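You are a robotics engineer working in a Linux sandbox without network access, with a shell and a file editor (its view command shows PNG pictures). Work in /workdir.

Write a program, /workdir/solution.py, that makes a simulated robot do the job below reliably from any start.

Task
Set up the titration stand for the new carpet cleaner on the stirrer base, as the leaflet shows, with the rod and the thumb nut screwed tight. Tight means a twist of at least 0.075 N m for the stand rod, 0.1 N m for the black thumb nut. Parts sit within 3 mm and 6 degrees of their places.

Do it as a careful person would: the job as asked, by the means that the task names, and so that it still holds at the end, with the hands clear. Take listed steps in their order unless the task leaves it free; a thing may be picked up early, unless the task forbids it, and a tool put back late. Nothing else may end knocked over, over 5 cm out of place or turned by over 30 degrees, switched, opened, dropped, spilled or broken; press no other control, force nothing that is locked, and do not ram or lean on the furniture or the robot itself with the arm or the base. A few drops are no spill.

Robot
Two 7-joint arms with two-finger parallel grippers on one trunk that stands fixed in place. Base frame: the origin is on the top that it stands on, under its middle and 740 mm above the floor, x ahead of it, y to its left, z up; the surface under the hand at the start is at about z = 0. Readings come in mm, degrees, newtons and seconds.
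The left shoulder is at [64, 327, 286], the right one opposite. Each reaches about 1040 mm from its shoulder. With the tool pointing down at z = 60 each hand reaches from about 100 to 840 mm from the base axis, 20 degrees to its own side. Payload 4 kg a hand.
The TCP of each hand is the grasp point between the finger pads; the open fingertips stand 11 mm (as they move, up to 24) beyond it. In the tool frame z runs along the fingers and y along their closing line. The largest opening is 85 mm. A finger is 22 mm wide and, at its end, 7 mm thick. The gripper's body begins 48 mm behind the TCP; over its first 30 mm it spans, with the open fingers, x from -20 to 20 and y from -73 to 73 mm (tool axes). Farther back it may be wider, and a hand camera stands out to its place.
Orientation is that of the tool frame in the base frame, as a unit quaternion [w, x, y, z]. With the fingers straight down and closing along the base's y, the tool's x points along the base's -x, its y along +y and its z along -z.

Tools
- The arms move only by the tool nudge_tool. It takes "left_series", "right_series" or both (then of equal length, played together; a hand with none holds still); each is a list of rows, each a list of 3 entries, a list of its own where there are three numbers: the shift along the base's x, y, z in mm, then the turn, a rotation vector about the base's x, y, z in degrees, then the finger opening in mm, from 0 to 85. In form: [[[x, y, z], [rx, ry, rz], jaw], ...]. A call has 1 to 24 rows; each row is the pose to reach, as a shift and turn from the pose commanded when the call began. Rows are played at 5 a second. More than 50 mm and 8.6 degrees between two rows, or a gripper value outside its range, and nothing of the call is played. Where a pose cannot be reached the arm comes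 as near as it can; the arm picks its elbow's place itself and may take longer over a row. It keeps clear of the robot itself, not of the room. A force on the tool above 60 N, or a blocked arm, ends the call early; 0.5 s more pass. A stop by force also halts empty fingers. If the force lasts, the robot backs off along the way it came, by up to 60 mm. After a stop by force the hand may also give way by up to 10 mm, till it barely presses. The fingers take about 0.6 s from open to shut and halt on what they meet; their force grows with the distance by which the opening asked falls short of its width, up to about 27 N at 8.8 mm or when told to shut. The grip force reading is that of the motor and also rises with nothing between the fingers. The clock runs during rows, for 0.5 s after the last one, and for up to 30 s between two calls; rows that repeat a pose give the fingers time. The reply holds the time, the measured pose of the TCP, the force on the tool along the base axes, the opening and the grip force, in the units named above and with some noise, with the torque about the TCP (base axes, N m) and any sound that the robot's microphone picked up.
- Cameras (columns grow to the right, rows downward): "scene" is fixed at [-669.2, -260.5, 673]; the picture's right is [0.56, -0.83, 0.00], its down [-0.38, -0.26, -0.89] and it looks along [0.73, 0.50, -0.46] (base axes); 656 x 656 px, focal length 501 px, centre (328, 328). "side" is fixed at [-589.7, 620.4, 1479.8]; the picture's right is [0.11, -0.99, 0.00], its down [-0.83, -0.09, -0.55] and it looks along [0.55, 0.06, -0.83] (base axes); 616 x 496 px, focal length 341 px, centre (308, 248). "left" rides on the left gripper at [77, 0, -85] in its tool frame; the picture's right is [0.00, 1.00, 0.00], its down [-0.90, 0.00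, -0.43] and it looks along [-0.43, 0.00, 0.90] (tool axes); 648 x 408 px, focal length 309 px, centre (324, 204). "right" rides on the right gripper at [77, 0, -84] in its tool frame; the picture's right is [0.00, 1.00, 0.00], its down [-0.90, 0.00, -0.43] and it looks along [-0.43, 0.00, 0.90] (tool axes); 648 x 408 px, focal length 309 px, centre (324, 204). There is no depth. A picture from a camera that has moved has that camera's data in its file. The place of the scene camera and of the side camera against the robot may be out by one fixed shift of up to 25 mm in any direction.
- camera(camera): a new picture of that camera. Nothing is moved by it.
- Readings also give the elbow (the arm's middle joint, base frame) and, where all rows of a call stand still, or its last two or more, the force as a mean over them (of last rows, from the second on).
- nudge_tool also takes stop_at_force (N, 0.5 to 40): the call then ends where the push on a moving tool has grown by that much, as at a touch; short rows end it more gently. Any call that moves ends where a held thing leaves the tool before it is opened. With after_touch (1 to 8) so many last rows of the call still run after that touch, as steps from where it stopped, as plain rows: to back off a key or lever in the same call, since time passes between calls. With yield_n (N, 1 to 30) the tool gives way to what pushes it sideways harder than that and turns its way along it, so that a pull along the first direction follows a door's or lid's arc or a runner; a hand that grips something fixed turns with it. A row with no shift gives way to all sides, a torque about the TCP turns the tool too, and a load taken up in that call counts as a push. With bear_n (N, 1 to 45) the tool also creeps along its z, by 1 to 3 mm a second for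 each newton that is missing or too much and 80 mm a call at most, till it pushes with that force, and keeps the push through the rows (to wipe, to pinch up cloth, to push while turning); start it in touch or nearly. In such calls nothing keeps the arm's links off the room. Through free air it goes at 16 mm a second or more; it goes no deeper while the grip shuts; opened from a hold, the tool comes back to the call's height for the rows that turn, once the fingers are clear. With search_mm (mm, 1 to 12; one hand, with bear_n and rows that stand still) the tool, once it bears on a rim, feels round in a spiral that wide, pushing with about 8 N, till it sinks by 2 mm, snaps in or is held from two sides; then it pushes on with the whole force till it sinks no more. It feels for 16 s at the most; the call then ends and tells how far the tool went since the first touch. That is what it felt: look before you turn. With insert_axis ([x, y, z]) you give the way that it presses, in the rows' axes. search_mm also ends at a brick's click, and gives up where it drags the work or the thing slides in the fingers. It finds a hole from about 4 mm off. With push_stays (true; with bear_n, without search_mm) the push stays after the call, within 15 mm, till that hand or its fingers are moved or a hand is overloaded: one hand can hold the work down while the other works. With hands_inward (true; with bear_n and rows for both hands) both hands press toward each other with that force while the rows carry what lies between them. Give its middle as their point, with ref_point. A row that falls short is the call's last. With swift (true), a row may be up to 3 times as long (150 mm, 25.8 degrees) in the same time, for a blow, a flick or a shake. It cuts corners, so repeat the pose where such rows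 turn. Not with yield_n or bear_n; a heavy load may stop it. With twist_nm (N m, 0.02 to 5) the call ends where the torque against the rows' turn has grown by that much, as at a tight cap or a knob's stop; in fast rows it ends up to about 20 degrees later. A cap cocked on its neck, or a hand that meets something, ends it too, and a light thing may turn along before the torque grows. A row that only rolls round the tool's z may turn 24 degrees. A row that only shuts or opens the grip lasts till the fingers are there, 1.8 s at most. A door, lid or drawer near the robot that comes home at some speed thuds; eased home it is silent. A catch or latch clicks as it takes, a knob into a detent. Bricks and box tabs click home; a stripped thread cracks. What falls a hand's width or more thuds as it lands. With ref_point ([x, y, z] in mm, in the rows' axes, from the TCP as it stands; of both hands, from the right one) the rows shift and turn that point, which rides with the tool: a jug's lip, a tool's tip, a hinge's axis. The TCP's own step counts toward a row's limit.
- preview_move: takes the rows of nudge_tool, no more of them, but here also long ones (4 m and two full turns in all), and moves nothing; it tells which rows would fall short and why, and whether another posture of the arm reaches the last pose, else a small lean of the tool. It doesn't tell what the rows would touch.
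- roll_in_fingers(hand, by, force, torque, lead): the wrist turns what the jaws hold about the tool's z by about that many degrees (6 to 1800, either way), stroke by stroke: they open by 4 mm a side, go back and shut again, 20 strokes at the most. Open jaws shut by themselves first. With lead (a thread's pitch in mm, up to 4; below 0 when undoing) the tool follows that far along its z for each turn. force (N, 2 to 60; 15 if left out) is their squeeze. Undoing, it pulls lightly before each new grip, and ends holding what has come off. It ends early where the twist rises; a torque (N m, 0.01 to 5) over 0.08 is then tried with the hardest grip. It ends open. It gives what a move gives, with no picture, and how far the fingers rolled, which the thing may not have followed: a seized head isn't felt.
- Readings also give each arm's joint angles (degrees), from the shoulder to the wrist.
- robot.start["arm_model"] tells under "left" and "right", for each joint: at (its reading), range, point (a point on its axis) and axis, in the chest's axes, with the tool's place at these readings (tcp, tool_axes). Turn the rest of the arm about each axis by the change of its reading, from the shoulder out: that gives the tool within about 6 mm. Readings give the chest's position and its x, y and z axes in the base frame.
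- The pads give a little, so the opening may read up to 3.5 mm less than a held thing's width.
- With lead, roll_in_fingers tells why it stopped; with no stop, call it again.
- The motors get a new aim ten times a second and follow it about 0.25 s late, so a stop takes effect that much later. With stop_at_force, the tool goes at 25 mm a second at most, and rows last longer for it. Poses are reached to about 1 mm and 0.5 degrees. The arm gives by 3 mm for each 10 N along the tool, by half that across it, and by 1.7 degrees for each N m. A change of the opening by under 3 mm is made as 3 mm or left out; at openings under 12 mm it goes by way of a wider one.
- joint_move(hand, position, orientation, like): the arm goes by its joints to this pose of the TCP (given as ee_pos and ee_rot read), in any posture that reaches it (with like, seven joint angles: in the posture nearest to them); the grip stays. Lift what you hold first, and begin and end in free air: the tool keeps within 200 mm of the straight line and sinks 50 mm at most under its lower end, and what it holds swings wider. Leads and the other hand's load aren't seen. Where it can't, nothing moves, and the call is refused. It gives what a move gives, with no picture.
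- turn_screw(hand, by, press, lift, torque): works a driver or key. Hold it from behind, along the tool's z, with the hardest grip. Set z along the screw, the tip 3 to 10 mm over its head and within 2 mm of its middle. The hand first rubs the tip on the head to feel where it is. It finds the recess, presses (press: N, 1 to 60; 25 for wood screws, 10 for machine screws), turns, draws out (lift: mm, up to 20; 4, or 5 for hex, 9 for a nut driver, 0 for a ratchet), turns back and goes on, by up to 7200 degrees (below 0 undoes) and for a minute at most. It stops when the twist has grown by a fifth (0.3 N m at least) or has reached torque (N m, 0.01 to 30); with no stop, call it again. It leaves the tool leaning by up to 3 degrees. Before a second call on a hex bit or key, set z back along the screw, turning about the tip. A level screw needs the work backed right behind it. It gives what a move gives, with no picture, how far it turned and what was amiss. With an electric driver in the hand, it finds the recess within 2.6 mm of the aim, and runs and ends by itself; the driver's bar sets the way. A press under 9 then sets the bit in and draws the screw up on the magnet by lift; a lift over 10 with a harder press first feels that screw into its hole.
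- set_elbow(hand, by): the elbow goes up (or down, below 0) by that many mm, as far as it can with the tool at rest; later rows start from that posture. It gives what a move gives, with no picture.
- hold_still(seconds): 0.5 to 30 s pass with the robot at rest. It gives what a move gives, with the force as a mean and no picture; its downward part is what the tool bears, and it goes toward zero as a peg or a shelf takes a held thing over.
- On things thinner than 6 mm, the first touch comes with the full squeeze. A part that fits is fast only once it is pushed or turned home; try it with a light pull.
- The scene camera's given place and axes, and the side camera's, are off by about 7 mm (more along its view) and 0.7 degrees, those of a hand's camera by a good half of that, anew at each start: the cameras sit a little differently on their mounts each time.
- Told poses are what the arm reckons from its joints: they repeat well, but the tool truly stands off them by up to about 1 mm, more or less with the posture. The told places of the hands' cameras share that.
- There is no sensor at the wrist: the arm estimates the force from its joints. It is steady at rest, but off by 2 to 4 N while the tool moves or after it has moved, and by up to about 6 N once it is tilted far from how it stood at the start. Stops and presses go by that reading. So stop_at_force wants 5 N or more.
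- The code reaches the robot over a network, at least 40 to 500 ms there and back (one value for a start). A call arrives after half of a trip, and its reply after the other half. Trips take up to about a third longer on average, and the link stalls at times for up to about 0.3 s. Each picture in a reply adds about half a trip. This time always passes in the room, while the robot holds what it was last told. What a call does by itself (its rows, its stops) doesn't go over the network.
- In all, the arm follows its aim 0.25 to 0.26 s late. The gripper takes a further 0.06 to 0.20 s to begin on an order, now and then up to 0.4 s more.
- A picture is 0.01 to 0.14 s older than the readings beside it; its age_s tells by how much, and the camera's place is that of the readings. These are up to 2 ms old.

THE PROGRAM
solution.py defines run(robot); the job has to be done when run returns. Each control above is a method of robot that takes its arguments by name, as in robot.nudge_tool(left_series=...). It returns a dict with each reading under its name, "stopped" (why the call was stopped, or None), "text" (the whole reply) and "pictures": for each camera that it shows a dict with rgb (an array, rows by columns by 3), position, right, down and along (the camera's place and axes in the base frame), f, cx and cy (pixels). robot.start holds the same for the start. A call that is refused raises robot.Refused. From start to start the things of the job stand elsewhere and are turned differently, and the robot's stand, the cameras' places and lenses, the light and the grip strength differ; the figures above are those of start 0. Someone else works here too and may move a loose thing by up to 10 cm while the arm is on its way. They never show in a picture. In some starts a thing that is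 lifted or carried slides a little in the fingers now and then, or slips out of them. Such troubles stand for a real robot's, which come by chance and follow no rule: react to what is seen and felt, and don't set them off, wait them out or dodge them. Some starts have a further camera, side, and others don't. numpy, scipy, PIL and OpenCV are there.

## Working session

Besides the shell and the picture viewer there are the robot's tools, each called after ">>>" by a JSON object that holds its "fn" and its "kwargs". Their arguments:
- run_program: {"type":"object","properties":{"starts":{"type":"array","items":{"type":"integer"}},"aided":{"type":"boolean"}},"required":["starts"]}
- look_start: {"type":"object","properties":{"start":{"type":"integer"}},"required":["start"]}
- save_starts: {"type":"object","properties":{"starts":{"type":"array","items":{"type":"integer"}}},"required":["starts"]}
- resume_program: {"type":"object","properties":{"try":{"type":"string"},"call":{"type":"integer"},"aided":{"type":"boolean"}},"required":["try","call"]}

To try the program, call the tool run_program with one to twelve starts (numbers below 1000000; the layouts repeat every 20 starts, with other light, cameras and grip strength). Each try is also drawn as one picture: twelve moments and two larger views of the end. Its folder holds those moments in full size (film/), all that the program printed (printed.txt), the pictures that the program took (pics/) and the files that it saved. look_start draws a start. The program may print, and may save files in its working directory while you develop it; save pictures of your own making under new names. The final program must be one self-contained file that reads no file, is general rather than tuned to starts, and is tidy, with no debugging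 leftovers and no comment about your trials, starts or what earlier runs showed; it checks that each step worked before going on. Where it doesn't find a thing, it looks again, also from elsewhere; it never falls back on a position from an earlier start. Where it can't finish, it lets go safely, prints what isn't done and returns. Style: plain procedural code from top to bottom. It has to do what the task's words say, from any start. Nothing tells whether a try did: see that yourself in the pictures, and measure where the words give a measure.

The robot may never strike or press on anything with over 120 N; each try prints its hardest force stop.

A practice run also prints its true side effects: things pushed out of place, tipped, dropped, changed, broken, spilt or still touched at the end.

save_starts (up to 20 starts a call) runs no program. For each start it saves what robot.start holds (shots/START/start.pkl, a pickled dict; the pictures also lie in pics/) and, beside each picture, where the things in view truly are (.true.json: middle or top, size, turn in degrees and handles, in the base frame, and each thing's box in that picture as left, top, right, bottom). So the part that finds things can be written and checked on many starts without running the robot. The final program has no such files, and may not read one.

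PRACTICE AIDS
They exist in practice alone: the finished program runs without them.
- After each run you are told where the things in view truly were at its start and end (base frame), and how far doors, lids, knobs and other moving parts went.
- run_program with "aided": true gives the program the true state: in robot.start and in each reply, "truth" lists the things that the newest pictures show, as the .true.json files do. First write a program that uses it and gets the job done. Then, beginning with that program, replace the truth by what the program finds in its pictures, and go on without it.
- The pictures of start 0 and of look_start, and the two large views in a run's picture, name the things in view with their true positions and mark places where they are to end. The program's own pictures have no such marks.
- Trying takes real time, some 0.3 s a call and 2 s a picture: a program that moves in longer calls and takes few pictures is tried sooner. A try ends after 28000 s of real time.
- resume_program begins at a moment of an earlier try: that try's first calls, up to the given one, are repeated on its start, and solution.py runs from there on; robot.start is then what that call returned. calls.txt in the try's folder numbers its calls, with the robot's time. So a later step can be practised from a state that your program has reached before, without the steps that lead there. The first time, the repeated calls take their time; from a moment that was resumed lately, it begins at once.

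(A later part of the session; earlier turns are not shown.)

```bash
cd /workdir; for r in runs/025_start*; do echo == $r; grep -E "in beaker|push|touched|HOME|AWAY|TROUBLE" $r/log.txt | cut -c1-120 | head -60; done
```

```text
== runs/025_start16
 278.6 TROUBLE beaker the beaker does not go down
 306.7 TROUBLE beaker the beaker has shifted
 377.9   in beaker 0.38 0.45 [ 0.5 -2.1] 1 err [-1.1  0.7  0. ] yaw -179 tilt 0
 377.9 HOME [1.7 3.2] 14.09270720232371
 412.4   in beaker 0.33 0.40 [ 2.6 -1.7] 6 err [-2.9 -0.9  0. ] yaw -174 tilt 0
 412.4   push [-5.  -9.5  0. ] [-5.  -3.5  0. ] 2.5
 429.9   in beaker 0.31 0.43 [0.9 0.9] -1 err [-0.6 -0.5  0. ] yaw -180 tilt 0
 447.5 AWAY [1.7 3.2] 14.09270720232371
 476.8   in beaker 0.31 0.43 [1.3 0.8] 0 err [-0.9 -0.8  0. ] yaw -178 tilt 0
 476.8   push [10.  -9.5  0. ] [10. -1.  0.] 0.4
 495.1   in beaker 0.30 0.46 [1.9 3. ] 11 err [-2.8  0.2  0. ] yaw -178 tilt 0
 512.2 HOME [-1.7 -0.2] -21.21211582449605
 541.8   in beaker 0.31 0.48 [1.7 3.1] 11 err [-2.8  0.5  0. ] yaw -178 tilt 0
 541.8   push [5.  9.5 0. ] [5. 2. 0.] 2.4
 559.9   in beaker 0.30 0.44 [ 1.6 -2. ] 1 err [-2.1 -0.   0. ] yaw 180 tilt 0
 559.9   push [-0.  -9.5  0. ] [-0. -4.  0.] 1.6
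 577.7   in beaker 0.29 0.41 [ 2. -2.] 0 err [-2.7 -0.2  0. ] yaw 179 tilt 0
 577.7   push [20.  0.  0.] [14.5 -0.   0. ] 2.0
 593.9   in beaker 0.31 0.44 [ 0.9 -2. ] 1 err [-1.8  0.6  0. ] yaw 180 tilt 0
 593.9   push [ 0.  -9.5  0. ] [ 0. -4.  0.] 0.9
 611.3   in beaker 0.29 0.40 [ 0.4 -1.5] 6 err [-1.9  0.6  0. ] yaw -175 tilt 0
 611.3   push [-5.  -9.5  0. ] [-5. -4.  0.] 0.5
 629.0   in beaker 0.30 0.45 [ 0.7 -1. ] 0 err [-1.9  0.9  0. ] yaw -180 tilt 0
 646.4 AWAY [-1.7 -0.2] -21.21211582449605
 675.6   in beaker 0.28 0.49 [ 0.8 -1. ] 0 err [-2.   0.6  0. ] yaw -180 tilt 0
 675.6   push [-10.   -9.5   0. ] [-10.   0.   0.] 3.6
 694.1   in beaker 0.34 0.43 [1.3 2.2] -7 err [-2.1  0.5  0. ] yaw -180 tilt 0
 694.1   push [10.   9.5  0. ] [10.  1.  0.] 2.7
 712.2   in beaker 0.30 0.54 [-0.8 -2.9] -19 err [-2.2  1.6  0. ] yaw -180 tilt 0
 712.2   push [ 0.  -9.5  0. ] [-0.  -3.5  0. ] 1.8
 730.1   in beaker 0.31 0.55 [-1.5 -2.1] -17 err [-1.2  1.1  0. ] yaw -178 tilt 0
 730.1   push [-5.  -9.5  0. ] [-5. -4.  0.] 0.8
 747.8   in beaker 0.28 0.51 [-1.3 -2.1] -18 err [-1.2  2.1  0. ] yaw -178 tilt 0
 747.8   push [-5.  -9.5  0. ] [-5.  -4.5  0. ] 1.1
 765.2   in beaker 0.31 0.47 [-1.3 -2. ] -18 err [-1.1  2.   0. ] yaw -178 tilt 0
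 765.2   push [-5.  -9.5  0. ] [-5.  -4.5  0. ] 1.0
 782.9   in beaker 0.29 0.44 [0.2 0. ] -19 err [-0.8 -0.5  0. ] yaw -179 tilt 0
 782.9   push [20. -0.  0.] [15.  0.  0.] 1.1
 798.6   in beaker 0.31 0.46 [-1.8  1. ] -19 err [-0.6 -0.8  0. ] yaw -180 tilt 0
 815.8 HOME [  0.  -11.1] -19.807014972394924
 845.1   in beaker 0.31 0.58 [-3.2 -1.1] -18 err [-1.2  1.8  0. ] yaw -179 tilt 0
 845.1   push [10.  -9.5  0. ] [10. -0.  0.] 2.9
 863.3   in beaker 0.31 0.46 [-1.6  4. ] -12 err [0.4 0.  0. ] yaw 180 tilt 0
 863.3   push [-5.   9.5  0. ] [-5.  1.  0.] 2.5
 881.6   in beaker 0.28 0.41 [-0.2 -0. ] -6 err [-1.4 -1.1  0. ] yaw -179 tilt 0
 881.6   push [10.  -9.5  0. ] [10. -4.  0.] 1.0
 899.2   in beaker 0.27 0.44 [-0.3  0.3] -0 err [-2.3 -0.3  0. ] yaw -179 tilt 0
 916.4 AWAY [  0.  -11.1] -19.807014972394924
 946.2   in beaker 0.27 0.46 [-0.4  0.3] -0 err [-2.1 -0.2  0. ] yaw -179 tilt 0
 946.2   push [5.  9.5 0. ] [ 5. -2.  0.] 5.0
 964.9   in beaker 0.30 0.53 [-2.6 -6. ] -12 err [ 0.  -0.4  0. ] yaw -179 tilt 0
 964.9   push [5.  9.5 0. ] [5.  1.5 0. ] 3.8
 982.9   in beaker 0.34 0.51 [-3.1 -9. ] -18 err [-1.  -0.9  0. ] yaw -180 tilt 0
 982.9   push [-20.   0.   0.] [-13.   0.   0.] 1.3
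1001.3   in beaker 0.36 0.52 [ -0.5 -10.3] -18 err [-0.6 -0.7  0. ] yaw -180 tilt 0
1018.5 HOME [ 0.7 -7.7] -0.31973764433907803
1048.2   in beaker 0.34 0.52 [ -0.6 -10.2] -18 err [-0.3 -0.7  0. ] yaw -180 tilt 0
1048.2   push [ 5.  -9.5  0. ] [5. 2. 0.] 4.3
1065.3   in beaker 0.32 0.38 [ 2.7 -5.7] -7 err [-3.5 -0.3  0. ] yaw -178 tilt 0
1065.3   push [ 5.  -9.5  0. ] [ 5. -1.  0.] 3.9
== runs/025_start19
 242.4   in beaker 0.40 0.47 [1.7 1. ] -9 err [ 0.6 -0.2  0. ] yaw -5 tilt 0
 242.4 HOME [6.  6.9] -9.877368530171996
 271.9   in beaker 0.27 0.43 [1.2 1.8] -6 err [ 1.3 -0.1  0. ] yaw -2 tilt 0
 271.9   push [-5.   9.5  0. ] [-5.   3.5  0. ] 1.1
 288.9   in beaker 0.30 0.43 [ 1.  -0.5] -1 err [1.7 0.3 0. ] yaw 1 tilt 0
 310.9 AWAY [6.  6.9] -9.877368530171996
 332.5   in beaker 0.30 0.43 [ 1.4 -0.5] -1 err [1.5 0.1 0. ] yaw 1 tilt 0
 332.5   push [ 0.  -9.5  0. ] [0.  1.5 0. ] 5.3
 350.1   in beaker 0.29 0.43 [2.7 8.5] -4 err [ 0.8 -1.2  0. ] yaw 0 tilt 0
 350.1   push [-20.  -0.   0.] [-13.   0.   0.] 2.3
 367.2   in beaker 0.29 0.43 [5.3 6.3] -5 err [-0.4  0.7  0. ] yaw 0 tilt 0
 367.2   push [-10.   -9.5   0. ] [-10.   -4.5   0. ] 0.7
 383.7   in beaker 0.31 0.43 [5.2 7.2] -6 err [0.1 1.2 0. ] yaw 1 tilt 0
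 383.7   push [10.   9.5  0. ] [10.   4.5  0. ] 1.0
 396.8   in beaker 0.30 0.52 [5.2 6.7] -4 err [0.7 0.6 0. ] yaw 5 tilt 0
 396.8   push [-10.   -9.5   0. ] [-10.   -4.5   0. ] 1.0
 413.4   in beaker 0.31 0.48 [5.3 6.8] -12 err [-0.4  0.4  0. ] yaw -1 tilt 0
 435.4 HOME [-0.3 -7.4] -3.2251531199712637
 457.0   in beaker 0.30 0.43 [5.4 8.2] -12 err [ 0.6 -0.7  0. ] yaw -1 tilt 0
 457.0   push [-5.   9.5  0. ] [-5. -2.  0.] 4.9
 475.1   in beaker 0.28 0.42 [5.1 0.5] -1 err [-0.4  1.1  0. ] yaw 1 tilt 0
 475.1   push [19. -0.  0.] [11.5 -0.   0. ] 0.6
 490.4   in beaker 0.28 0.38 [0.7 2.5] 0 err [ 0.3 -0.1  0. ] yaw 2 tilt 0
 490.4   push [-0.   9.5  0. ] [-0.   3.5  0. ] 0.7
 507.2   in beaker 0.31 0.43 [ 0.7 -1.2] -1 err [-1.2  0.6  0. ] yaw 1 tilt 0
 529.0 AWAY [-0.3 -7.4] -3.2251531199712637
 550.5   in beaker 0.31 0.43 [ 0.1 -1.1] -1 err [-0.9  0.6  0. ] yaw 1 tilt 0
 550.5   push [0.  9.5 0. ] [ 0.  -0.5  0. ] 0.8
 568.1   in beaker 0.34 0.38 [ 0.3 -8.3] -1 err [-1.1 -0.5  0. ] yaw 3 tilt 0
 590.6 HOME [ 4.3 -9. ] 33.499720598071775
 612.0   in beaker 0.32 0.43 [ 0.4 -8.2] -0 err [-1.  -0.7  0. ] yaw 4 tilt 0
 612.0   push [ 0.  -9.5  0. ] [0. 2. 0.] 0.5
 628.0   in beaker 0.30 0.40 [ 0.6 -0.9] 0 err [-1.   0.4  0. ] yaw 1 tilt 0
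 650.1 AWAY [ 4.3 -9. ] 33.499720598071775
 671.5   in beaker 0.31 0.45 [ 0.1 -0.8] 0 err [-0.6  0.5  0. ] yaw 1 tilt 0
 671.5   push [-5.   9.5  0. ] [-5. -2.  0.] 6.8
 689.4   in beaker 0.35 0.40 [ 1.5 -7.8] 14 err [-0.6 -0.6  0. ] yaw 5 tilt 0
 689.4   push [-10.    9.5   0. ] [-10.   0.   0.] 2.8
 707.1   in beaker 0.36 0.42 [  2.4 -13.8] 18 err [-0.4  0.1  0. ] yaw -2 tilt 0
 707.1   push [ 5.  -9.5  0. ] [5. 0. 0.] 3.4
 722.7   in beaker 0.39 0.40 [ 0.6 -8.7] 32 err [ 0.4 -0.3  0. ] yaw 4 tilt 0
 722.7   push [-19.   0.   0.] [-13.5   0.    0. ] 2.3
 735.9   in beaker 0.40 0.43 [ 4.  -8.6] 29 err [-0.9  0.1  0. ] yaw 0 tilt 0
 735.9   push [-10.    9.5   0. ] [-10.    4.5   0. ] 0.4
 752.5   in beaker 0.37 0.43 [ 4.1 -9.5] 38 err [0.4 0.7 0. ] yaw 6 tilt 0
 752.5   push [-10.   -9.5   0. ] [-10.   -4.5   0. ] 0.6
 765.5   in beaker 0.37 0.42 [ 4.5 -9.5] 31 err [-1.   0.4  0. ] yaw -0 tilt 0
 787.2 HOME [3.5 4.4] -19.088506324313
 808.8   in beaker 0.38 0.42 [ 4.6 -9.4] 31 err [-0.9  0.2  0. ] yaw -1 tilt 0
 808.8   push [-5.  -9.5  0. ] [-5.  2.  0.] 5.8
 824.8   in beaker 0.36 0.43 [ 2.1 -3.7] 24 err [-1.2 -0.1  0. ] yaw 0 tilt 0
 824.8   push [-10.   -9.5   0. ] [-10.   2.   0.] 0.6
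 842.6   in beaker 0.30 0.38 [0.3 1.2] 12 err [-0.5  0.8  0. ] yaw -1 tilt 0
 842.6   push [10.   9.5  0. ] [10.   2.5  0. ] 1.0
 859.5   in beaker 0.31 0.44 [ 0.6 -0.2] 6 err [ 0.3 -0.5  0. ] yaw 0 tilt 0
 859.5   push [-10.   -9.5   0. ] [-10.   -4.5   0. ] 0.9
 875.9   in beaker 0.30 0.41 [0.6 1.7] 1 err [ 0.7 -0.9  0. ] yaw 1 tilt 0
 875.9   push [0.  9.5 0. ] [0.  4.5 0. ] 0.7
 892.4   in beaker 0.30 0.43 [ 0.3 -0.8] 1 err [-0.9  1.1  0. ] yaw 1 tilt 0
 914.4 AWAY [3.5 4.4] -19.088506324313
== runs/025_start2
 227.2 TROUBLE stir bar the stir bar is not where it was
 284.5   in beaker 0.21 0.55 [ 0.6 -1.7] 0 err [-1.6 -0.6  0. ] yaw -0 tilt 0
 284.5 HOME [-3.1 -9.1] -26.733634788605162
 313.5   in beaker 0.21 0.40 [ 0.6 -1.8] -0 err [-1.9 -0.6  0. ] yaw -0 tilt 0
 313.5   push [ 0.  -9.5  0. ] [ 0. -4.  0.] 0.7
 329.8   in beaker 0.21 0.47 [-0.8  0.8] -1 err [0.3 0.7 0. ] yaw -1 tilt 0
 352.0 AWAY [-3.1 -9.1] -26.733634788605162
 373.6   in beaker 0.20 0.44 [0.4 0.8] -1 err [ 0.4 -0.2  0. ] yaw -1 tilt 0
 373.6   push [5.  9.5 0. ] [ 5. -2.  0.] 5.5
 391.3   in beaker 0.25 0.38 [ 0.8 -6.3] -12 err [ 0.5 -1.9  0. ] yaw -2 tilt 0
 391.3   push [10.   9.5  0. ] [10.   0.5  0. ] 3.3
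 408.7   in beaker 0.26 0.54 [ -0.9 -10.1] -18 err [ 0.5 -0.2  0. ] yaw 1 tilt 0
 408.7   push [-10.   -9.5   0. ] [-10.   -3.5   0. ] 2.6
 423.3   in beaker 0.28 0.48 [-1.3 -8.1] -25 err [0.4 0.1 0. ] yaw -2 tilt 0
 423.3   push [5.  9.5 0. ] [5.  4.5 0. ] 1.4
 439.5   in beaker 0.27 0.57 [ -2.5 -10. ] -29 err [0.6 0.2 0. ] yaw -4 tilt 0
 461.8 HOME [-3.7 -6.6] 9.02157888353846
 484.9   in beaker 0.27 0.56 [-2.6 -9.3] -29 err [1.3 0.8 0. ] yaw -4 tilt 0
 484.9   push [ 5.  -9.5  0. ] [5. 2. 0.] 5.2
 500.6   in beaker 0.24 0.48 [ 1.9 -3. ] -19 err [ 0.6 -0.9  0. ] yaw -1 tilt 0
 500.6   push [10.  -9.5  0. ] [10.  0.  0.] 2.9
 516.0   in beaker 0.23 0.51 [ 1.4 -0.7] -8 err [-2.1  0.3  0. ] yaw 0 tilt 0
 516.0   push [10.  -9.5  0. ] [10.  -3.5  0. ] 1.7
 532.7   in beaker 0.22 0.50 [ 2.8 -0.4] -7 err [-1.7 -1.   0. ] yaw -0 tilt 0
 532.7   push [20.  0.  0.] [13.5  0.   0. ] 2.3
 545.9   in beaker 0.21 0.57 [-0.9  0.3] -7 err [-1.1  0.6  0. ] yaw 2 tilt 0
 545.9   push [-10.    9.5   0. ] [-10.   4.   0.] 1.3
 564.1   in beaker 0.20 0.42 [ 0.4 -2.6] -2 err [-2.  -0.7  0. ] yaw 0 tilt 0
 564.1   push [-0.  -9.5  0. ] [-0.  -3.5  0. ] 0.7
 580.4   in beaker 0.21 0.52 [-0.5  0.6] -2 err [0.3 0.2 0. ] yaw -0 tilt 0
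 602.8 AWAY [-3.7 -6.6] 9.02157888353846
 624.3   in beaker 0.20 0.44 [-0.5  0.4] -0 err [-0.   0.3  0. ] yaw 2 tilt 0
 624.3   push [-5.   9.5  0. ] [-5.  -0.5  0. ] 4.0
 641.4   in beaker 0.22 0.55 [ 1.  -6.8] 4 err [-0.2 -1.1  0. ] yaw -4 tilt 0
 641.4   push [20.  0.  0.] [12.  0.  0.] 1.8
 656.6   in beaker 0.23 0.47 [-3.4 -7.3] 3 err [-0.5 -0.9  0. ] yaw -5 tilt 0
 656.6   push [10.  -9.5  0. ] [10. -4.  0.] 0.4
 671.2   in beaker 0.24 0.53 [-3.6 -6.9] 3 err [-0.1 -0.7  0. ] yaw -5 tilt 0
 671.2   push [10.  -9.5  0. ] [10.  -4.5  0. ] 0.6
 685.9   in beaker 0.24 0.45 [-3.7 -7.9] 8 err [-2.2 -0.1  0. ] yaw -0 tilt 0
 708.3 HOME [  5.4 -14.8] -24.08695901746682
 729.8   in beaker 0.22 0.43 [-3.5 -7.8] 11 err [-2.1 -0.7  0. ] yaw 3 tilt 0
 729.8   push [-5.  -9.5  0. ] [-5.  1.  0.] 5.4
 745.6   in beaker 0.16 0.42 [-4.8 -3.5] 2 err [-1.8  0.6  0. ] yaw -1 tilt 0
 745.6   push [-19.   0.   0.] [-11.5   0.    0. ] 3.4
 760.7   in beaker 0.21 0.41 [ 0.8 -3.1] 5 err [-1.6 -0.8  0. ] yaw 0 tilt 0
 760.7   push [-5.  -9.5  0. ] [-5. -3.  0.] 1.1
 777.3   in beaker 0.21 0.41 [ 0.6 -1.9] 4 err [-1.1 -1.8  0. ] yaw 0 tilt 0
 777.3   push [-5.  -9.5  0. ] [-5. -4.  0.] 0.6
 793.7   in beaker 0.22 0.45 [0.6 0.5] 1 err [ 0.3 -1.8  0. ] yaw -2 tilt 0
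 816.1 AWAY [  5.4 -14.8] -24.08695901746682
 837.6   in beaker 0.22 0.50 [-0.8 -1.7] 2 err [-1.9 -0.3  0. ] yaw -1 tilt 0
 837.6   push [5.  9.5 0. ] [ 5. -2.  0.] 9.3
 855.3   in beaker 0.27 0.41 [ -0.8 -11.1] -13 err [-1.3 -0.4  0. ] yaw -4 tilt 0
 855.3   push [-20.   0.   0.] [-9.5  0.   0. ] 4.2
 870.9   in beaker 0.23 0.44 [ 6.1 -9.7] -0 err [-1.9  0.   0. ] yaw -0 tilt 0
 870.9   push [10.   9.5  0. ] [10. -2.  0.] 1.3
 884.9   in beaker 0.25 0.41 [ -2.6 -14.2] -13 err [-1.3  2.6  0. ] yaw 4 tilt 0
 884.9   push [-20.  -0.   0.] [-8.5  0.   0. ] 3.9
 900.9   in beaker 0.22 0.67 [  5.4 -10.2] -2 err [-0.4  0.7  0. ] yaw -3 tilt 0
== runs/025_start5
 209.9   in beaker 0.26 0.45 [-0.1 13.2] -0 err [0.3 0.3 0. ] yaw 180 tilt 180
 209.9 HOME [-1.3  6.7] 33.2087786920749
 236.6   in beaker 0.18 0.43 [-0.5 13.3] -0 err [1.  0.7 0. ] yaw 180 tilt 180
 236.6   push [0.  9.5 0. ] [ 0. -2.  0.] 5.3
 252.0   in beaker 0.13 0.50 [-0.1  6.2] -0 err [0.2 0.3 0. ] yaw 180 tilt 180
 252.0   push [0.  9.5 0. ] [0. 0. 0.] 0.2
 268.2   in beaker 0.16 0.51 [0.8 0.4] 2 err [-0.5 -0.3  0. ] yaw -177 tilt 180
 288.8 AWAY [-1.3  6.7] 33.2087786920749
 307.8   in beaker 0.09 0.23 [-9.2 -3.3] 24 err [4.3 9.3 0. ] yaw -155 tilt 180
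 307.8   push [ 5.  -9.5  0. ] [5. 0. 0.] 11.4
 323.8   in beaker 0.16 0.50 [0.4 5.4] -6 err [ 0.7 -0.3  0. ] yaw -180 tilt 180
 323.8   push [10.  -9.5  0. ] [10.  2.  0.] 6.4
 340.1   in beaker 0.09 0.41 [-4.8 11.2] 10 err [3.3 4.1 0. ] yaw -179 tilt 180
 340.1   push [-10.    8.5   0. ] [-10.  -2.   0.] 2.8
 355.0   in beaker 0.14 0.55 [1.1 7.1] 18 err [ 0.2 -0.2  0. ] yaw 176 tilt 180
 355.0   push [10.  -9.5  0. ] [10.  -1.5  0. ] 3.2
 371.0   in beaker 0.16 0.61 [-1.6  9.5] 30 err [0.8 1.1 0. ] yaw -179 tilt 180
 371.0   push [-5.   9.5  0. ] [-5.   3.5  0. ] 1.5
 386.3   in beaker 0.21 0.48 [0.4 8.3] 30 err [0.4 0.3 0. ] yaw 177 tilt 180
 386.3   push [18.  0.  0.] [14.  0.  0.] 1.2
 398.3   in beaker 0.20 0.38 [-1.3  7.3] 36 err [ 1.  -0.8  0. ] yaw -178 tilt 180
 419.0 HOME [-4.5 -3.3] -28.197811325555467
 437.6   in beaker 0.20 0.43 [0.  8.2] 33 err [ 0.6 -2.2  0. ] yaw 179 tilt 180
 437.6   push [10.   9.5  0. ] [10. -2.  0.] 6.3
 454.1   in beaker 0.15 0.40 [-5.  -1.5] 29 err [2.3 6.4 0. ] yaw -170 tilt 180
 454.1   push [10.   9.5  0. ] [10. -2.  0.] 6.1
 470.5   in beaker 0.24 0.49 [ 3.4 -5.8] 18 err [0.4 0.4 0. ] yaw -174 tilt 180
 470.5   push [-5.  -9.5  0. ] [-5.  2.  0.] 1.5
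 486.8   in beaker 0.09 0.36 [-10.9  -3. ] 23 err [ 7.6 11.4  0. ] yaw -161 tilt 180
 486.8   push [10.   9.5  0. ] [10. -1.  0.] 11.4
 503.1   in beaker 0.21 0.55 [ 3.6 -5.9] 18 err [0.3 0.2 0. ] yaw -173 tilt 180
 503.1   push [-5.  -9.5  0. ] [-5.  2.  0.] 1.7
 519.6   in beaker 0.15 0.38 [4.  0.1] 1 err [-1.4 -0.3  0. ] yaw 179 tilt 180
 519.6   push [20.  0.  0.] [12.5 -0.   0. ] 0.3
 533.6   in beaker 0.20 0.36 [0.6 0.9] 1 err [ 0.2 -0.2  0. ] yaw 179 tilt 180
 554.2 AWAY [-4.5 -3.3] -28.197811325555467
 573.1   in beaker 0.17 0.42 [0.3 1. ] 0 err [ 0.6 -0.4  0. ] yaw 178 tilt 180
 573.1   push [10.   9.5  0. ] [10. -2.  0.] 5.2
 589.7   in beaker 0.16 0.43 [-3.  -4.6] -3 err [2.  2.1 0. ] yaw -173 tilt 180
 589.7   push [-10.   -9.5   0. ] [-10.    1.5   0. ] 3.3
 604.7   in beaker 0.16 0.64 [-0.2 -0.6] -17 err [1. 1. 0.] yaw -177 tilt 180
 604.7   push [5.  9.5 0. ] [5. 1. 0.] 3.4
 620.5   in beaker 0.15 0.60 [-0.5 -5.1] -22 err [-0.1  0.5  0. ] yaw -177 tilt 180
 620.5   push [20. -0.  0.] [12.  0.  0.] 2.0
 634.6   in beaker 0.22 0.43 [-4.3 -3.9] -24 err [-0.8  0.4  0. ] yaw -179 tilt 180
 634.6   push [-10.   -9.5   0. ] [-10.  -5.   0.] 0.5
 648.2   in beaker 0.19 0.60 [-4.6 -2.4] -23 err [0.5 0.6 0. ] yaw -176 tilt 180
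 648.2   push [10.   9.5  0. ] [10.  4.  0.] 0.5
 663.4   in beaker 0.15 0.52 [-5.4 -3.1] -29 err [0.5 0.6 0. ] yaw 179 tilt 180
 684.0 HOME [-4.8  5.4] -8.997026168914529
 702.6   in beaker 0.15 0.32 [ 0.9 -6.5] -35 err [-6.2 -1.4  0. ] yaw 173 tilt 180
 702.6   push [10.  -9.5  0. ] [10.  2.  0.] 6.1
 717.4   in beaker 0.13 0.57 [-6.1 -2.4] -24 err [1.7 0.8 0. ] yaw -176 tilt 180
 717.4   push [10.  -9.5  0. ] [10.  2.  0.] 4.6
 733.8   in beaker 0.18 0.52 [-3.7  4. ] -14 err [1.5 0.7 0. ] yaw -180 tilt 180
 733.8   push [-10.    9.5   0. ] [-10.   1.   0.] 4.6
 749.7   in beaker 0.13 0.55 [-3.4  0.2] -1 err [0.7 1.  0. ] yaw -174 tilt 180
 749.7   push [-20.   0.   0.] [-13.   0.   0.] 0.4
 763.6   in beaker 0.14 0.52 [ 1.6 -0.5] -6 err [-0.2 -0.1  0. ] yaw -180 tilt 180
 763.6   push [10.  -9.5  0. ] [10.  -4.5  0. ] 1.8
```

```bash
cd /workdir; ls; ls dev dev/src; wc -l dev/src/*; cat dev/build.sh; ls runs | tail -20
```

```text
__pycache__
dev
pics
runs
shots
solution.py
start0
dev:
aided_60.py
aided_70.py
aided_solution.py
build.sh
bundle.py
cal2.npy
cal2r.npy
data.py
exp_bar.py
exp_nudge.py
fake.py
fitbase.py
fitparts.py
geo.py
m.png
mini.py
off.py
pv.py
rect.py
src
truth.py
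v1_solution.py

dev/src:
10_shapes.py
20_kit.py
30_body.py
40_move.py
50_plan.py
55_looks.py
60_sight.py
65_search.py
70_survey.py
80_job.py
82_screw.py
84_bar.py
86_run.py
90_dev.py
  132 dev/src/10_shapes.py
   89 dev/src/20_kit.py
  122 dev/src/30_body.py
  199 dev/src/40_move.py
  104 dev/src/50_plan.py
   99 dev/src/55_looks.py
  152 dev/src/60_sight.py
   83 dev/src/65_search.py
  159 dev/src/70_survey.py
  121 dev/src/80_job.py
   39 dev/src/82_screw.py
   90 dev/src/84_bar.py
   84 dev/src/86_run.py
   25 dev/src/90_dev.py
 1498 total
#!/bin/sh
# build.sh [final]
if [ "$1" = final ]; then
  cat /workdir/dev/src/[1-8]*.py | grep -v '# dev$' > /workdir/solution.py
else
  cat /workdir/dev/src/*.py > /workdir/solution.py
fi
python3 -m py_compile /workdir/solution.py; wc -l /workdir/solution.py
021_start15
021_start16
021_start17
021_start18
021_start19
021_start21
021_start23
022_start1
022_start11
022_start5
023_start1
023_start2
023_start5
024_start1
024_start2
024_start5
025_start16
025_start19
025_start2
025_start5
```

```bash
cd /workdir/dev/src; cat 10_shapes.py 20_kit.py 30_body.py
```

```text
"""Set up the titration stand on the stirrer base, as the leaflet shows.

Lengths are in mm, angles in degrees, poses are 4 x 4 matrices in the robot's base frame.
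A thing's own frame has its origin under its middle, with z up. The stand's frame has x to
the right and y to the back, as seen from the front of the stirrer base.
"""
import heapq

import cv2
import numpy as np
from scipy.spatial.transform import Rotation

HANDS = ("left", "right")
UP = np.array([0.0, 0.0, 1.0])


class Trouble(Exception):
    """A step did not work out."""


# ---------------------------------------------------------------- poses and solids

def turn(axis, angle):
    """Pose (or poses) turned about axis 0, 1 or 2."""
    a = np.radians(angle)
    pose = np.zeros(np.shape(a) + (4, 4)) + np.eye(4)
    i, j = (axis + 1) % 3, (axis + 2) % 3
    pose[..., i, i] = pose[..., j, j] = np.cos(a)
    pose[..., j, i] = np.sin(a)
    pose[..., i, j] = -np.sin(a)
    return pose


def at(x=0.0, y=0.0, z=0.0, yaw=0.0):
    pose = turn(2, yaw)
    pose[:3, 3] = x, y, z
    return pose


def offset(change):
    """The pose for a shift and a rotation vector."""
    pose = at(*change[:3])
    pose[:3, :3] = cv2.Rodrigues(np.radians(np.array(change[3:6], float)))[0]
    return pose


def raised(pose, height):
    return at(z=height) @ pose


def apply(pose, points):
    return np.asarray(points, float) @ np.swapaxes(pose[..., :3, :3], -1, -2) + (
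        pose[:3, 3] if pose.ndim == 2 else pose[..., None, :3, 3])


def heading(pose):
    return np.degrees(np.arctan2(pose[1, 0], pose[0, 0]))


def wrapped(angles):
    return (angles + 180) % 360 - 180


def step_between(start, end):
    """The shift and the rotation vector that lead from one pose to another."""
    return end[:3, 3] - start[:3, 3], Rotation.from_matrix(end[:3, :3] @ start[:3, :3].T).as_rotvec(degrees=True)


def apart(one, another):
    """The distance and the angle between two poses."""
    return np.linalg.norm(step_between(one, another), axis=1)


def unit(vectors):
    return vectors / (np.linalg.norm(vectors, axis=-1, keepdims=True) + 1e-9)


def box(width, depth, bottom, top, x=0.0, y=0.0, corner=0.0, wall=0.0):
    """A solid: its centre's pose, half sizes, corner radius and, for a tube, wall thickness."""
    return at(x, y, (bottom + top) / 2), np.array([width, depth, top - bottom]) / 2, corner, wall


def cylinder(radius, bottom, top, x=0.0, y=0.0, wall=0.0):
    return box(2 * radius, 2 * radius, bottom, top, x, y, radius, wall)


def link(start, end, radius):
    """A cylinder between two points."""
    start, end = np.asarray(start, float), np.asarray(end, float)
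    pose = at(*start)
    pose[:3, :3] = Rotation.align_vectors([unit(end - start)], [UP])[0].as_matrix()
    return placed(pose, [cylinder(radius, 0, np.linalg.norm(end - start))])[0]


def placed(pose, solids):
    return [(pose @ solid[0],) + solid[1:] for solid in solids]


def distance(points, solids, limit=100.0):
    """Signed distance from each point to the nearest solid, up to the limit."""
    flat = points.reshape(-1, 3)
    nearest = np.full(len(flat), limit)
    low, high = flat.min(0) - limit, flat.max(0) + limit
    for pose, half, corner, wall in solids:
        reach = np.abs(pose[:3, :3]) @ half
        if np.any(pose[:3, 3] + reach < low) or np.any(pose[:3, 3] - reach > high):
            continue
        x, y, z = np.abs(pose[:3, :3].T @ (flat - pose[:3, 3]).T) - (half - [corner, corner, 0])[:, None]
        side = np.sqrt(np.maximum(x, 0) ** 2 + np.maximum(y, 0) ** 2) + np.minimum(np.maximum(x, y), 0) - corner
        if wall:
            side = np.abs(side + wall / 2) - wall / 2
        outside = np.sqrt(np.maximum(side, 0) ** 2 + np.maximum(z, 0) ** 2)
        np.minimum(nearest, outside + np.minimum(np.maximum(side, z), 0), out=nearest)
    return nearest.reshape(points.shape[:-1])


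def clearance(poses, balls, solids):
    """Least gap between the solids and the balls (x, y, z, radius), for each pose of the balls."""
    return (distance(apply(poses, balls[:, :3]), solids) - balls[:, 3]).min(-1)


def balls_of(solids):
    """Balls that roughly fill the solids."""
    balls = []
    for pose, half, _, _ in solids:
        radius = min(half.min(), 12.0)
        steps = [np.linspace(radius - h, h - radius, int(np.ceil((h - radius) / max(radius, 6))) + 1) for h in half]
        centres = apply(pose, np.stack(np.meshgrid(*steps), -1).reshape(-1, 3))
        balls.append(np.c_[centres, np.full(len(centres), radius)])
    return np.vstack(balls)


# ---------------------------------------------------------------- the kit

ROD_Y, RING_Y, BURETTE_Y = 70.35, -19.9, -1.7
CUP_X, CUP_Y = 58.0, -62.9
DECK = 45.0
RACK_TOP = 94.0
ROOM_BEHIND = 400.0

STAND = [box(160, 190, 0, DECK),
         cylinder(35, DECK, DECK + 13, y=RING_Y, wall=5),
         cylinder(17.1, DECK, DECK + 17, CUP_X, CUP_Y, wall=3),
         cylinder(17.1, DECK, DECK + 17, -CUP_X, CUP_Y, wall=3),
         cylinder(3, DECK, 151, y=29.1),
         cylinder(3, DECK, DECK + 13, y=ROD_Y),
         box(26, 14, 8, 36, 50, -102)]
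RACK = [box(260, 40, 0, RACK_TOP), box(260, 60, 0, 6)]
LEAFLET = [box(420, 193, 0, 6, y=96.5)] + placed(turn(0, -27.0), [box(420, 120, 0, 297, y=60)])

# For each part, in the leaflet's order:
#   solids; width between the fingers; grips, as (y, z) in the part, the best first;
#   closing: the directions in which the fingers may close, if not any;
#   seat: its place on the stand; on: the part that carries it, if not the stand itself;
#   same: the turns about its z that leave it looking the same, if not any;
#   slot: its place in the rack; screw: the torque, and how far over its seat the thread may take.
PARTS = {
    "stand rod": dict(
        solids=[cylinder(6, 0, 157), cylinder(3, 157, 182)], width=12, grips=[(0, 137)],
        seat=at(0, ROD_Y, DECK), slot=at(-100, 0, 6), screw=(0.11, 8.5)),
    "long red spacer": dict(
        solids=[cylinder(11.9, 0, 81.3)], width=23.5, grips=[(0, 68)], seat=at(0, ROD_Y, DECK)),
    "beaker": dict(
        solids=[cylinder(30, 0, 81, wall=2)], width=60, grips=[(0, 70)],
        closing=(0, 15, 30, 45, 135, 150, 165, 180, 195, 210, 225, 315, 330, 345), seat=at(0, RING_Y, DECK), same=(0,)),
    "stir bar": dict(
        solids=[box(29, 8, 0, 8, corner=4)], width=8, grips=[(0, 4)],
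        closing=(0, 180), seat=at(0, RING_Y, DECK + 4), same=(0, 180)),
    "electrode head": dict(
        solids=[box(58.2, 135.3, 0, 20.3)], width=58, grips=[(26, 10), (12, 10), (0, 10), (-15, 10)],
        closing=(90, 270), seat=at(0, 18.75, 126), same=(0,)),
    "temperature probe": dict(
        solids=[cylinder(2, 0, 82), cylinder(6.7, 82, 120.5), cylinder(3.6, 120.5, 128.7)], width=14, grips=[(0, 108)],
        seat=at(15.6, -28.8, 66), on="electrode head", slot=at(100, 0, 14)),
    "pH electrode": dict(
        solids=[cylinder(6, 0, 85), cylinder(8.6, 85, 123), cylinder(4.8, 123, 134)], width=17.6, grips=[(0, 112)],
        seat=at(-14.3, -28.3, 62), on="electrode head", slot=at(50, 0, 10)),
    "short black spacer": dict(
        solids=[cylinder(11.9, 0, 49)], width=23.5, grips=[(0, 36)], seat=at(0, ROD_Y, 146)),
    "burette": dict(
        solids=[cylinder(3, 0, 37), cylinder(7.4, 37, 55), cylinder(10.1, 77.7, 84.6), box(3.9, 12, 40, 49, y=12.3),
                cylinder(5.9, 55, 164)], width=12, grips=[(0, 146)],
        seat=at(0, BURETTE_Y, 110), on="electrode head", same=(0,), slot=at(-50, 0, 58)),
    "burette arm": dict(
        solids=[box(30, 102, 0, 12)], width=30, grips=[(0, 6), (14, 6), (-14, 6), (28, 6), (-28, 6)],
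        closing=(90, 270), seat=at(0, 34.35, 195), on="electrode head", same=(0, 180)),
    "thumb nut": dict(
        solids=[cylinder(14.9, 0, 20.2)], width=29.5, grips=[(0, 18)], seat=at(0, ROD_Y, 207), screw=(0.14, 13)),
    "funnel": dict(
        solids=[cylinder(3, 0, 20), cylinder(11, 20, 39), cylinder(18.2, 38.6, 48.1)], width=36, grips=[(0, 44)],
        seat=at(0, BURETTE_Y, 254), on="electrode head", slot=at(0, 0, 74)),
    "yellow vial": dict(
        solids=[cylinder(12.5, 1, 46.7), cylinder(11.5, 52.7, 66)], width=25, grips=[(0, 48)],
        seat=at(CUP_X, CUP_Y, DECK)),
    "green vial": dict(
        solids=[cylinder(12.5, 1, 46.7), cylinder(11.5, 52.7, 66)], width=25, grips=[(0, 48)],
        seat=at(-CUP_X, CUP_Y, DECK)),
}
SHAPES = {"stand": STAND, "rack": RACK, "leaflet": LEAFLET, **{name: part["solids"] for name, part in PARTS.items()}}

# What the program knows at the moment.
world = {}      # name -> pose of each thing that has been found and is not in a hand
seated = []     # the parts that are on the stand
state = {}      # the robot, its last readings, and for each hand its aim, jaw, load and calibration


def height_of(name):
    return max(pose[2, 3] + half[2] for pose, half, _, _ in SHAPES[name])


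def seat_of(name):
    carrier = PARTS[name].get("on")
    if carrier:
        return world[carrier] @ np.linalg.inv(PARTS[carrier]["seat"]) @ PARTS[name]["seat"]
    return world["stand"] @ PARTS[name]["seat"]


def turned_like(name, pose, model):
    """Of the poses in which a part looks the same, the one that is turned most like the model."""
    yaw = heading(np.linalg.inv(pose) @ model)
    return pose @ turn(2, min(PARTS[name].get("same", [yaw]), key=lambda same: abs(wrapped(same - yaw))))
# ---------------------------------------------------------------- the robot's body

SHOULDER = {"left": np.array([60.0, 330.0, 286.0]), "right": np.array([60.0, -330.0, 286.0])}
SIGNS = {"left": np.array([-1, 1, 1, 1, 1, 1, 1]), "right": np.array([1, 1, -1, 1, -1, 1, -1])}
UPPER_ARM, FOREARM, WRIST = 420.8, 314.4, 309.5
LOWEST = np.array([-175, -126, -175, 2, -175, -117, -175])
HIGHEST = np.array([175, 126, 175, 145, 175, 117, 175])
SWIVELS = np.array([0.0, -15, 15, -30, 30, -50, 50])
DOWN = turn(1, 180.0)
CAMERA = np.array([77.0, 0.0, -85.0])

TABLE = [box(4000, 4000, -100, 0)]
TRUNK = [cylinder(51, 0, 56), cylinder(34, 56, 88), box(204, 58, 88, 108, x=-28), link([0, 0, 110], [-165, 0, 840], 20),
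         cylinder(70, 820, 1200, x=-160)] + [cylinder(52, 0, 340, *SHOULDER[hand][:2]) for hand in HANDS]
PALM = np.array(
    [(x, y, -60, 12) for x in (-8, 8) for y in (-26, -9, 9, 26)]
    + [(0, y, -84, 24) for y in (-30, 0, 30)]
    + [(0, 0, -z, 40) for z in (120, 150, 185, 225, 265)]
    + [(-45, y, -z, 14) for y in (-6, 6) for z in (96, 111)]
    + [(x, y, -z, 12) for x in (73, 90) for y in (-6, 6) for z in (94, 107)] + [(55, 0, -120, 18)]
    + [(x, y, -155, 18) for x in (42, 66) for y in (-29, 0, 29)], float)


def finger_reach(opening):
    """How far the fingertips stand beyond the TCP."""
    return np.sqrt(57.15 ** 2 - (opening / 2 - 5.5) ** 2) - 32.85


def fingers(opening):
    """Balls that fill both fingers with their linkages, in the tool's frame."""
    tip, inner = finger_reach(opening), opening / 2
    balls = [(x, inner + 3.5, tip - back, 3.5) for x in (-7.5, 0, 7.5) for back in (3.5, 10, 17)]
    balls += [(x, inner + 6, tip - back, 6) for x in (-6, 6) for back in (25, 34)]
    for share in np.linspace(0, 1, 4):
        y, z = (1 - share) * np.array([inner + 21, tip - 52]) + share * np.array([56 + opening / 12, -72])
        balls += [(-9, y, z, 10), (9, y, z, 10)]
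    return np.vstack([balls, np.array(balls) * [1, -1, 1, 1]])


def forward(hand, joints):
    """Elbow, wrist and tool pose for joint angles (one set or many)."""
    angles = np.moveaxis(np.asarray(joints, float) * SIGNS[hand], -1, 0)
    elbow = at(*SHOULDER[hand]) @ turn(2, angles[0]) @ turn(1, angles[1]) @ turn(2, angles[2]) @ at(z=UPPER_ARM)
    wrist = elbow @ turn(1, angles[3]) @ at(z=FOREARM)
    tool = wrist @ turn(2, angles[4]) @ turn(1, angles[5]) @ turn(2, angles[6]) @ at(z=WRIST, yaw=180)
    return elbow[..., :3, 3], wrist[..., :3, 3], tool


def zyz_angles(frames):
    first = np.arctan2(frames[..., 1, 2], frames[..., 0, 2])
    second = np.arccos(np.clip(frames[..., 2, 2], -1, 1))
    third = np.arctan2(frames[..., 2, 1], -frames[..., 2, 0])
    return np.degrees(np.stack([first, second, third], -1))


def postures(hand, poses, swivels=SWIVELS):
    """Joint angles for tool poses, for each swivel of the elbow away from straight up."""
    poses = poses[..., None, :, :]
    wrist = poses[..., :3, 3] - WRIST * poses[..., :3, 2] - SHOULDER[hand]
    span = np.linalg.norm(wrist, axis=-1, keepdims=True)
    along = wrist / span
    above = unit(UP - along * along[..., 2:])
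    swivel = np.radians(swivels)[:, None] + 1e-4
    out = above * np.cos(swivel) + np.cross(along, above) * np.sin(swivel)
    cosine = np.clip((UPPER_ARM ** 2 + span ** 2 - FOREARM ** 2) / (2 * UPPER_ARM * span), -1, 1)
    upper = along * cosine + out * np.sqrt(1 - cosine ** 2)
    lower = unit(wrist - UPPER_ARM * upper)
    hinge = np.cross(out, along)
    shoulder = zyz_angles(np.stack([np.cross(hinge, upper), hinge, upper], -1))
    shoulder = np.where(np.abs(shoulder[..., 2:]) > 90, wrapped(shoulder * [1, -1, 1] + 180 * np.array([1, 0, 1])), shoulder)
    bend = np.degrees(np.arccos(np.clip((upper * lower).sum(-1, keepdims=True), -1, 1)))
    forearm = np.stack([np.cross(hinge, lower), hinge, lower], -2)
    return np.concatenate([shoulder, bend, zyz_angles(forearm @ poses[..., :3, :3] * [-1, -1, 1])], -1) * SIGNS[hand]


def arm_gap(hand, joints, balls, solids):
    """Least gap from the arm's links to the solids, and from the hand to its own upper arm."""
    elbow, wrist, tool = forward(hand, joints)
    upper = SHOULDER[hand] + (elbow - SHOULDER[hand])[..., None, :] * np.linspace(0.45, 1, 5)[:, None]
    lower = elbow[..., None, :] + (wrist - elbow)[..., None, :] * np.linspace(0.2, 1, 5)[:, None]
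    gap = distance(np.concatenate([upper, lower], -2), solids, 200.0).min(-1) - 58
    points = apply(tool, balls[:, :3]) - SHOULDER[hand]
    axis = unit(elbow - SHOULDER[hand])[..., None, :]
    points = points - axis * np.clip((points * axis).sum(-1, keepdims=True), 0, UPPER_ARM)
    return np.minimum(gap, (np.linalg.norm(points, axis=-1) - balls[:, 3]).min(-1) - 55)


def posture_costs(hand, poses, solids):
    """How awkward each posture is: near a limit, elbow swung out, or close to something."""
    joints = postures(hand, poses)
    room = np.minimum(joints - LOWEST, HIGHEST - joints) - [5, 5, 5, 0, 5, 5, 12]
    room[..., 3] = np.minimum(joints[..., 3] - 18, 143 - joints[..., 3])
    cost = np.exp(-np.maximum(room, 0) / 7).sum(-1) * 2 + (SWIVELS / 35) ** 2 + (joints[..., 6] / 220) ** 2
    usable = room.min(-1) > 0
    if usable.any():
        gap = arm_gap(hand, joints[usable], PALM[::2], solids)
        cost[usable] += np.where(gap > 12, 3 * np.exp(-np.maximum(gap, 0) / 35), np.inf)
    return joints, np.where(usable, cost, np.inf)


def other(hand):
    return HANDS[hand == "left"]


def arm_solids(hand, joints):
    elbow, wrist, tool = forward(hand, joints)
    return [link(SHOULDER[hand], elbow + 45 * unit(elbow - SHOULDER[hand]), 58),
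            link(elbow, wrist + 45 * unit(wrist - elbow), 55)] + placed(
        tool, [cylinder(50, -WRIST, -100), box(160, 150, -175, -45, x=22), box(44, 150, -45, 25)])


def obstacles(without=()):
    """The solids of the trunk, the wall and everything on the table."""
    solids = list(TRUNK)
    if "stand" in world:
        solids += placed(world["stand"], [box(4000, 400, 0, 2000, y=ROOM_BEHIND + 200)])
    for name, pose in world.items():
        if name not in without:
            solids += placed(pose, SHAPES[name])
    return solids
```

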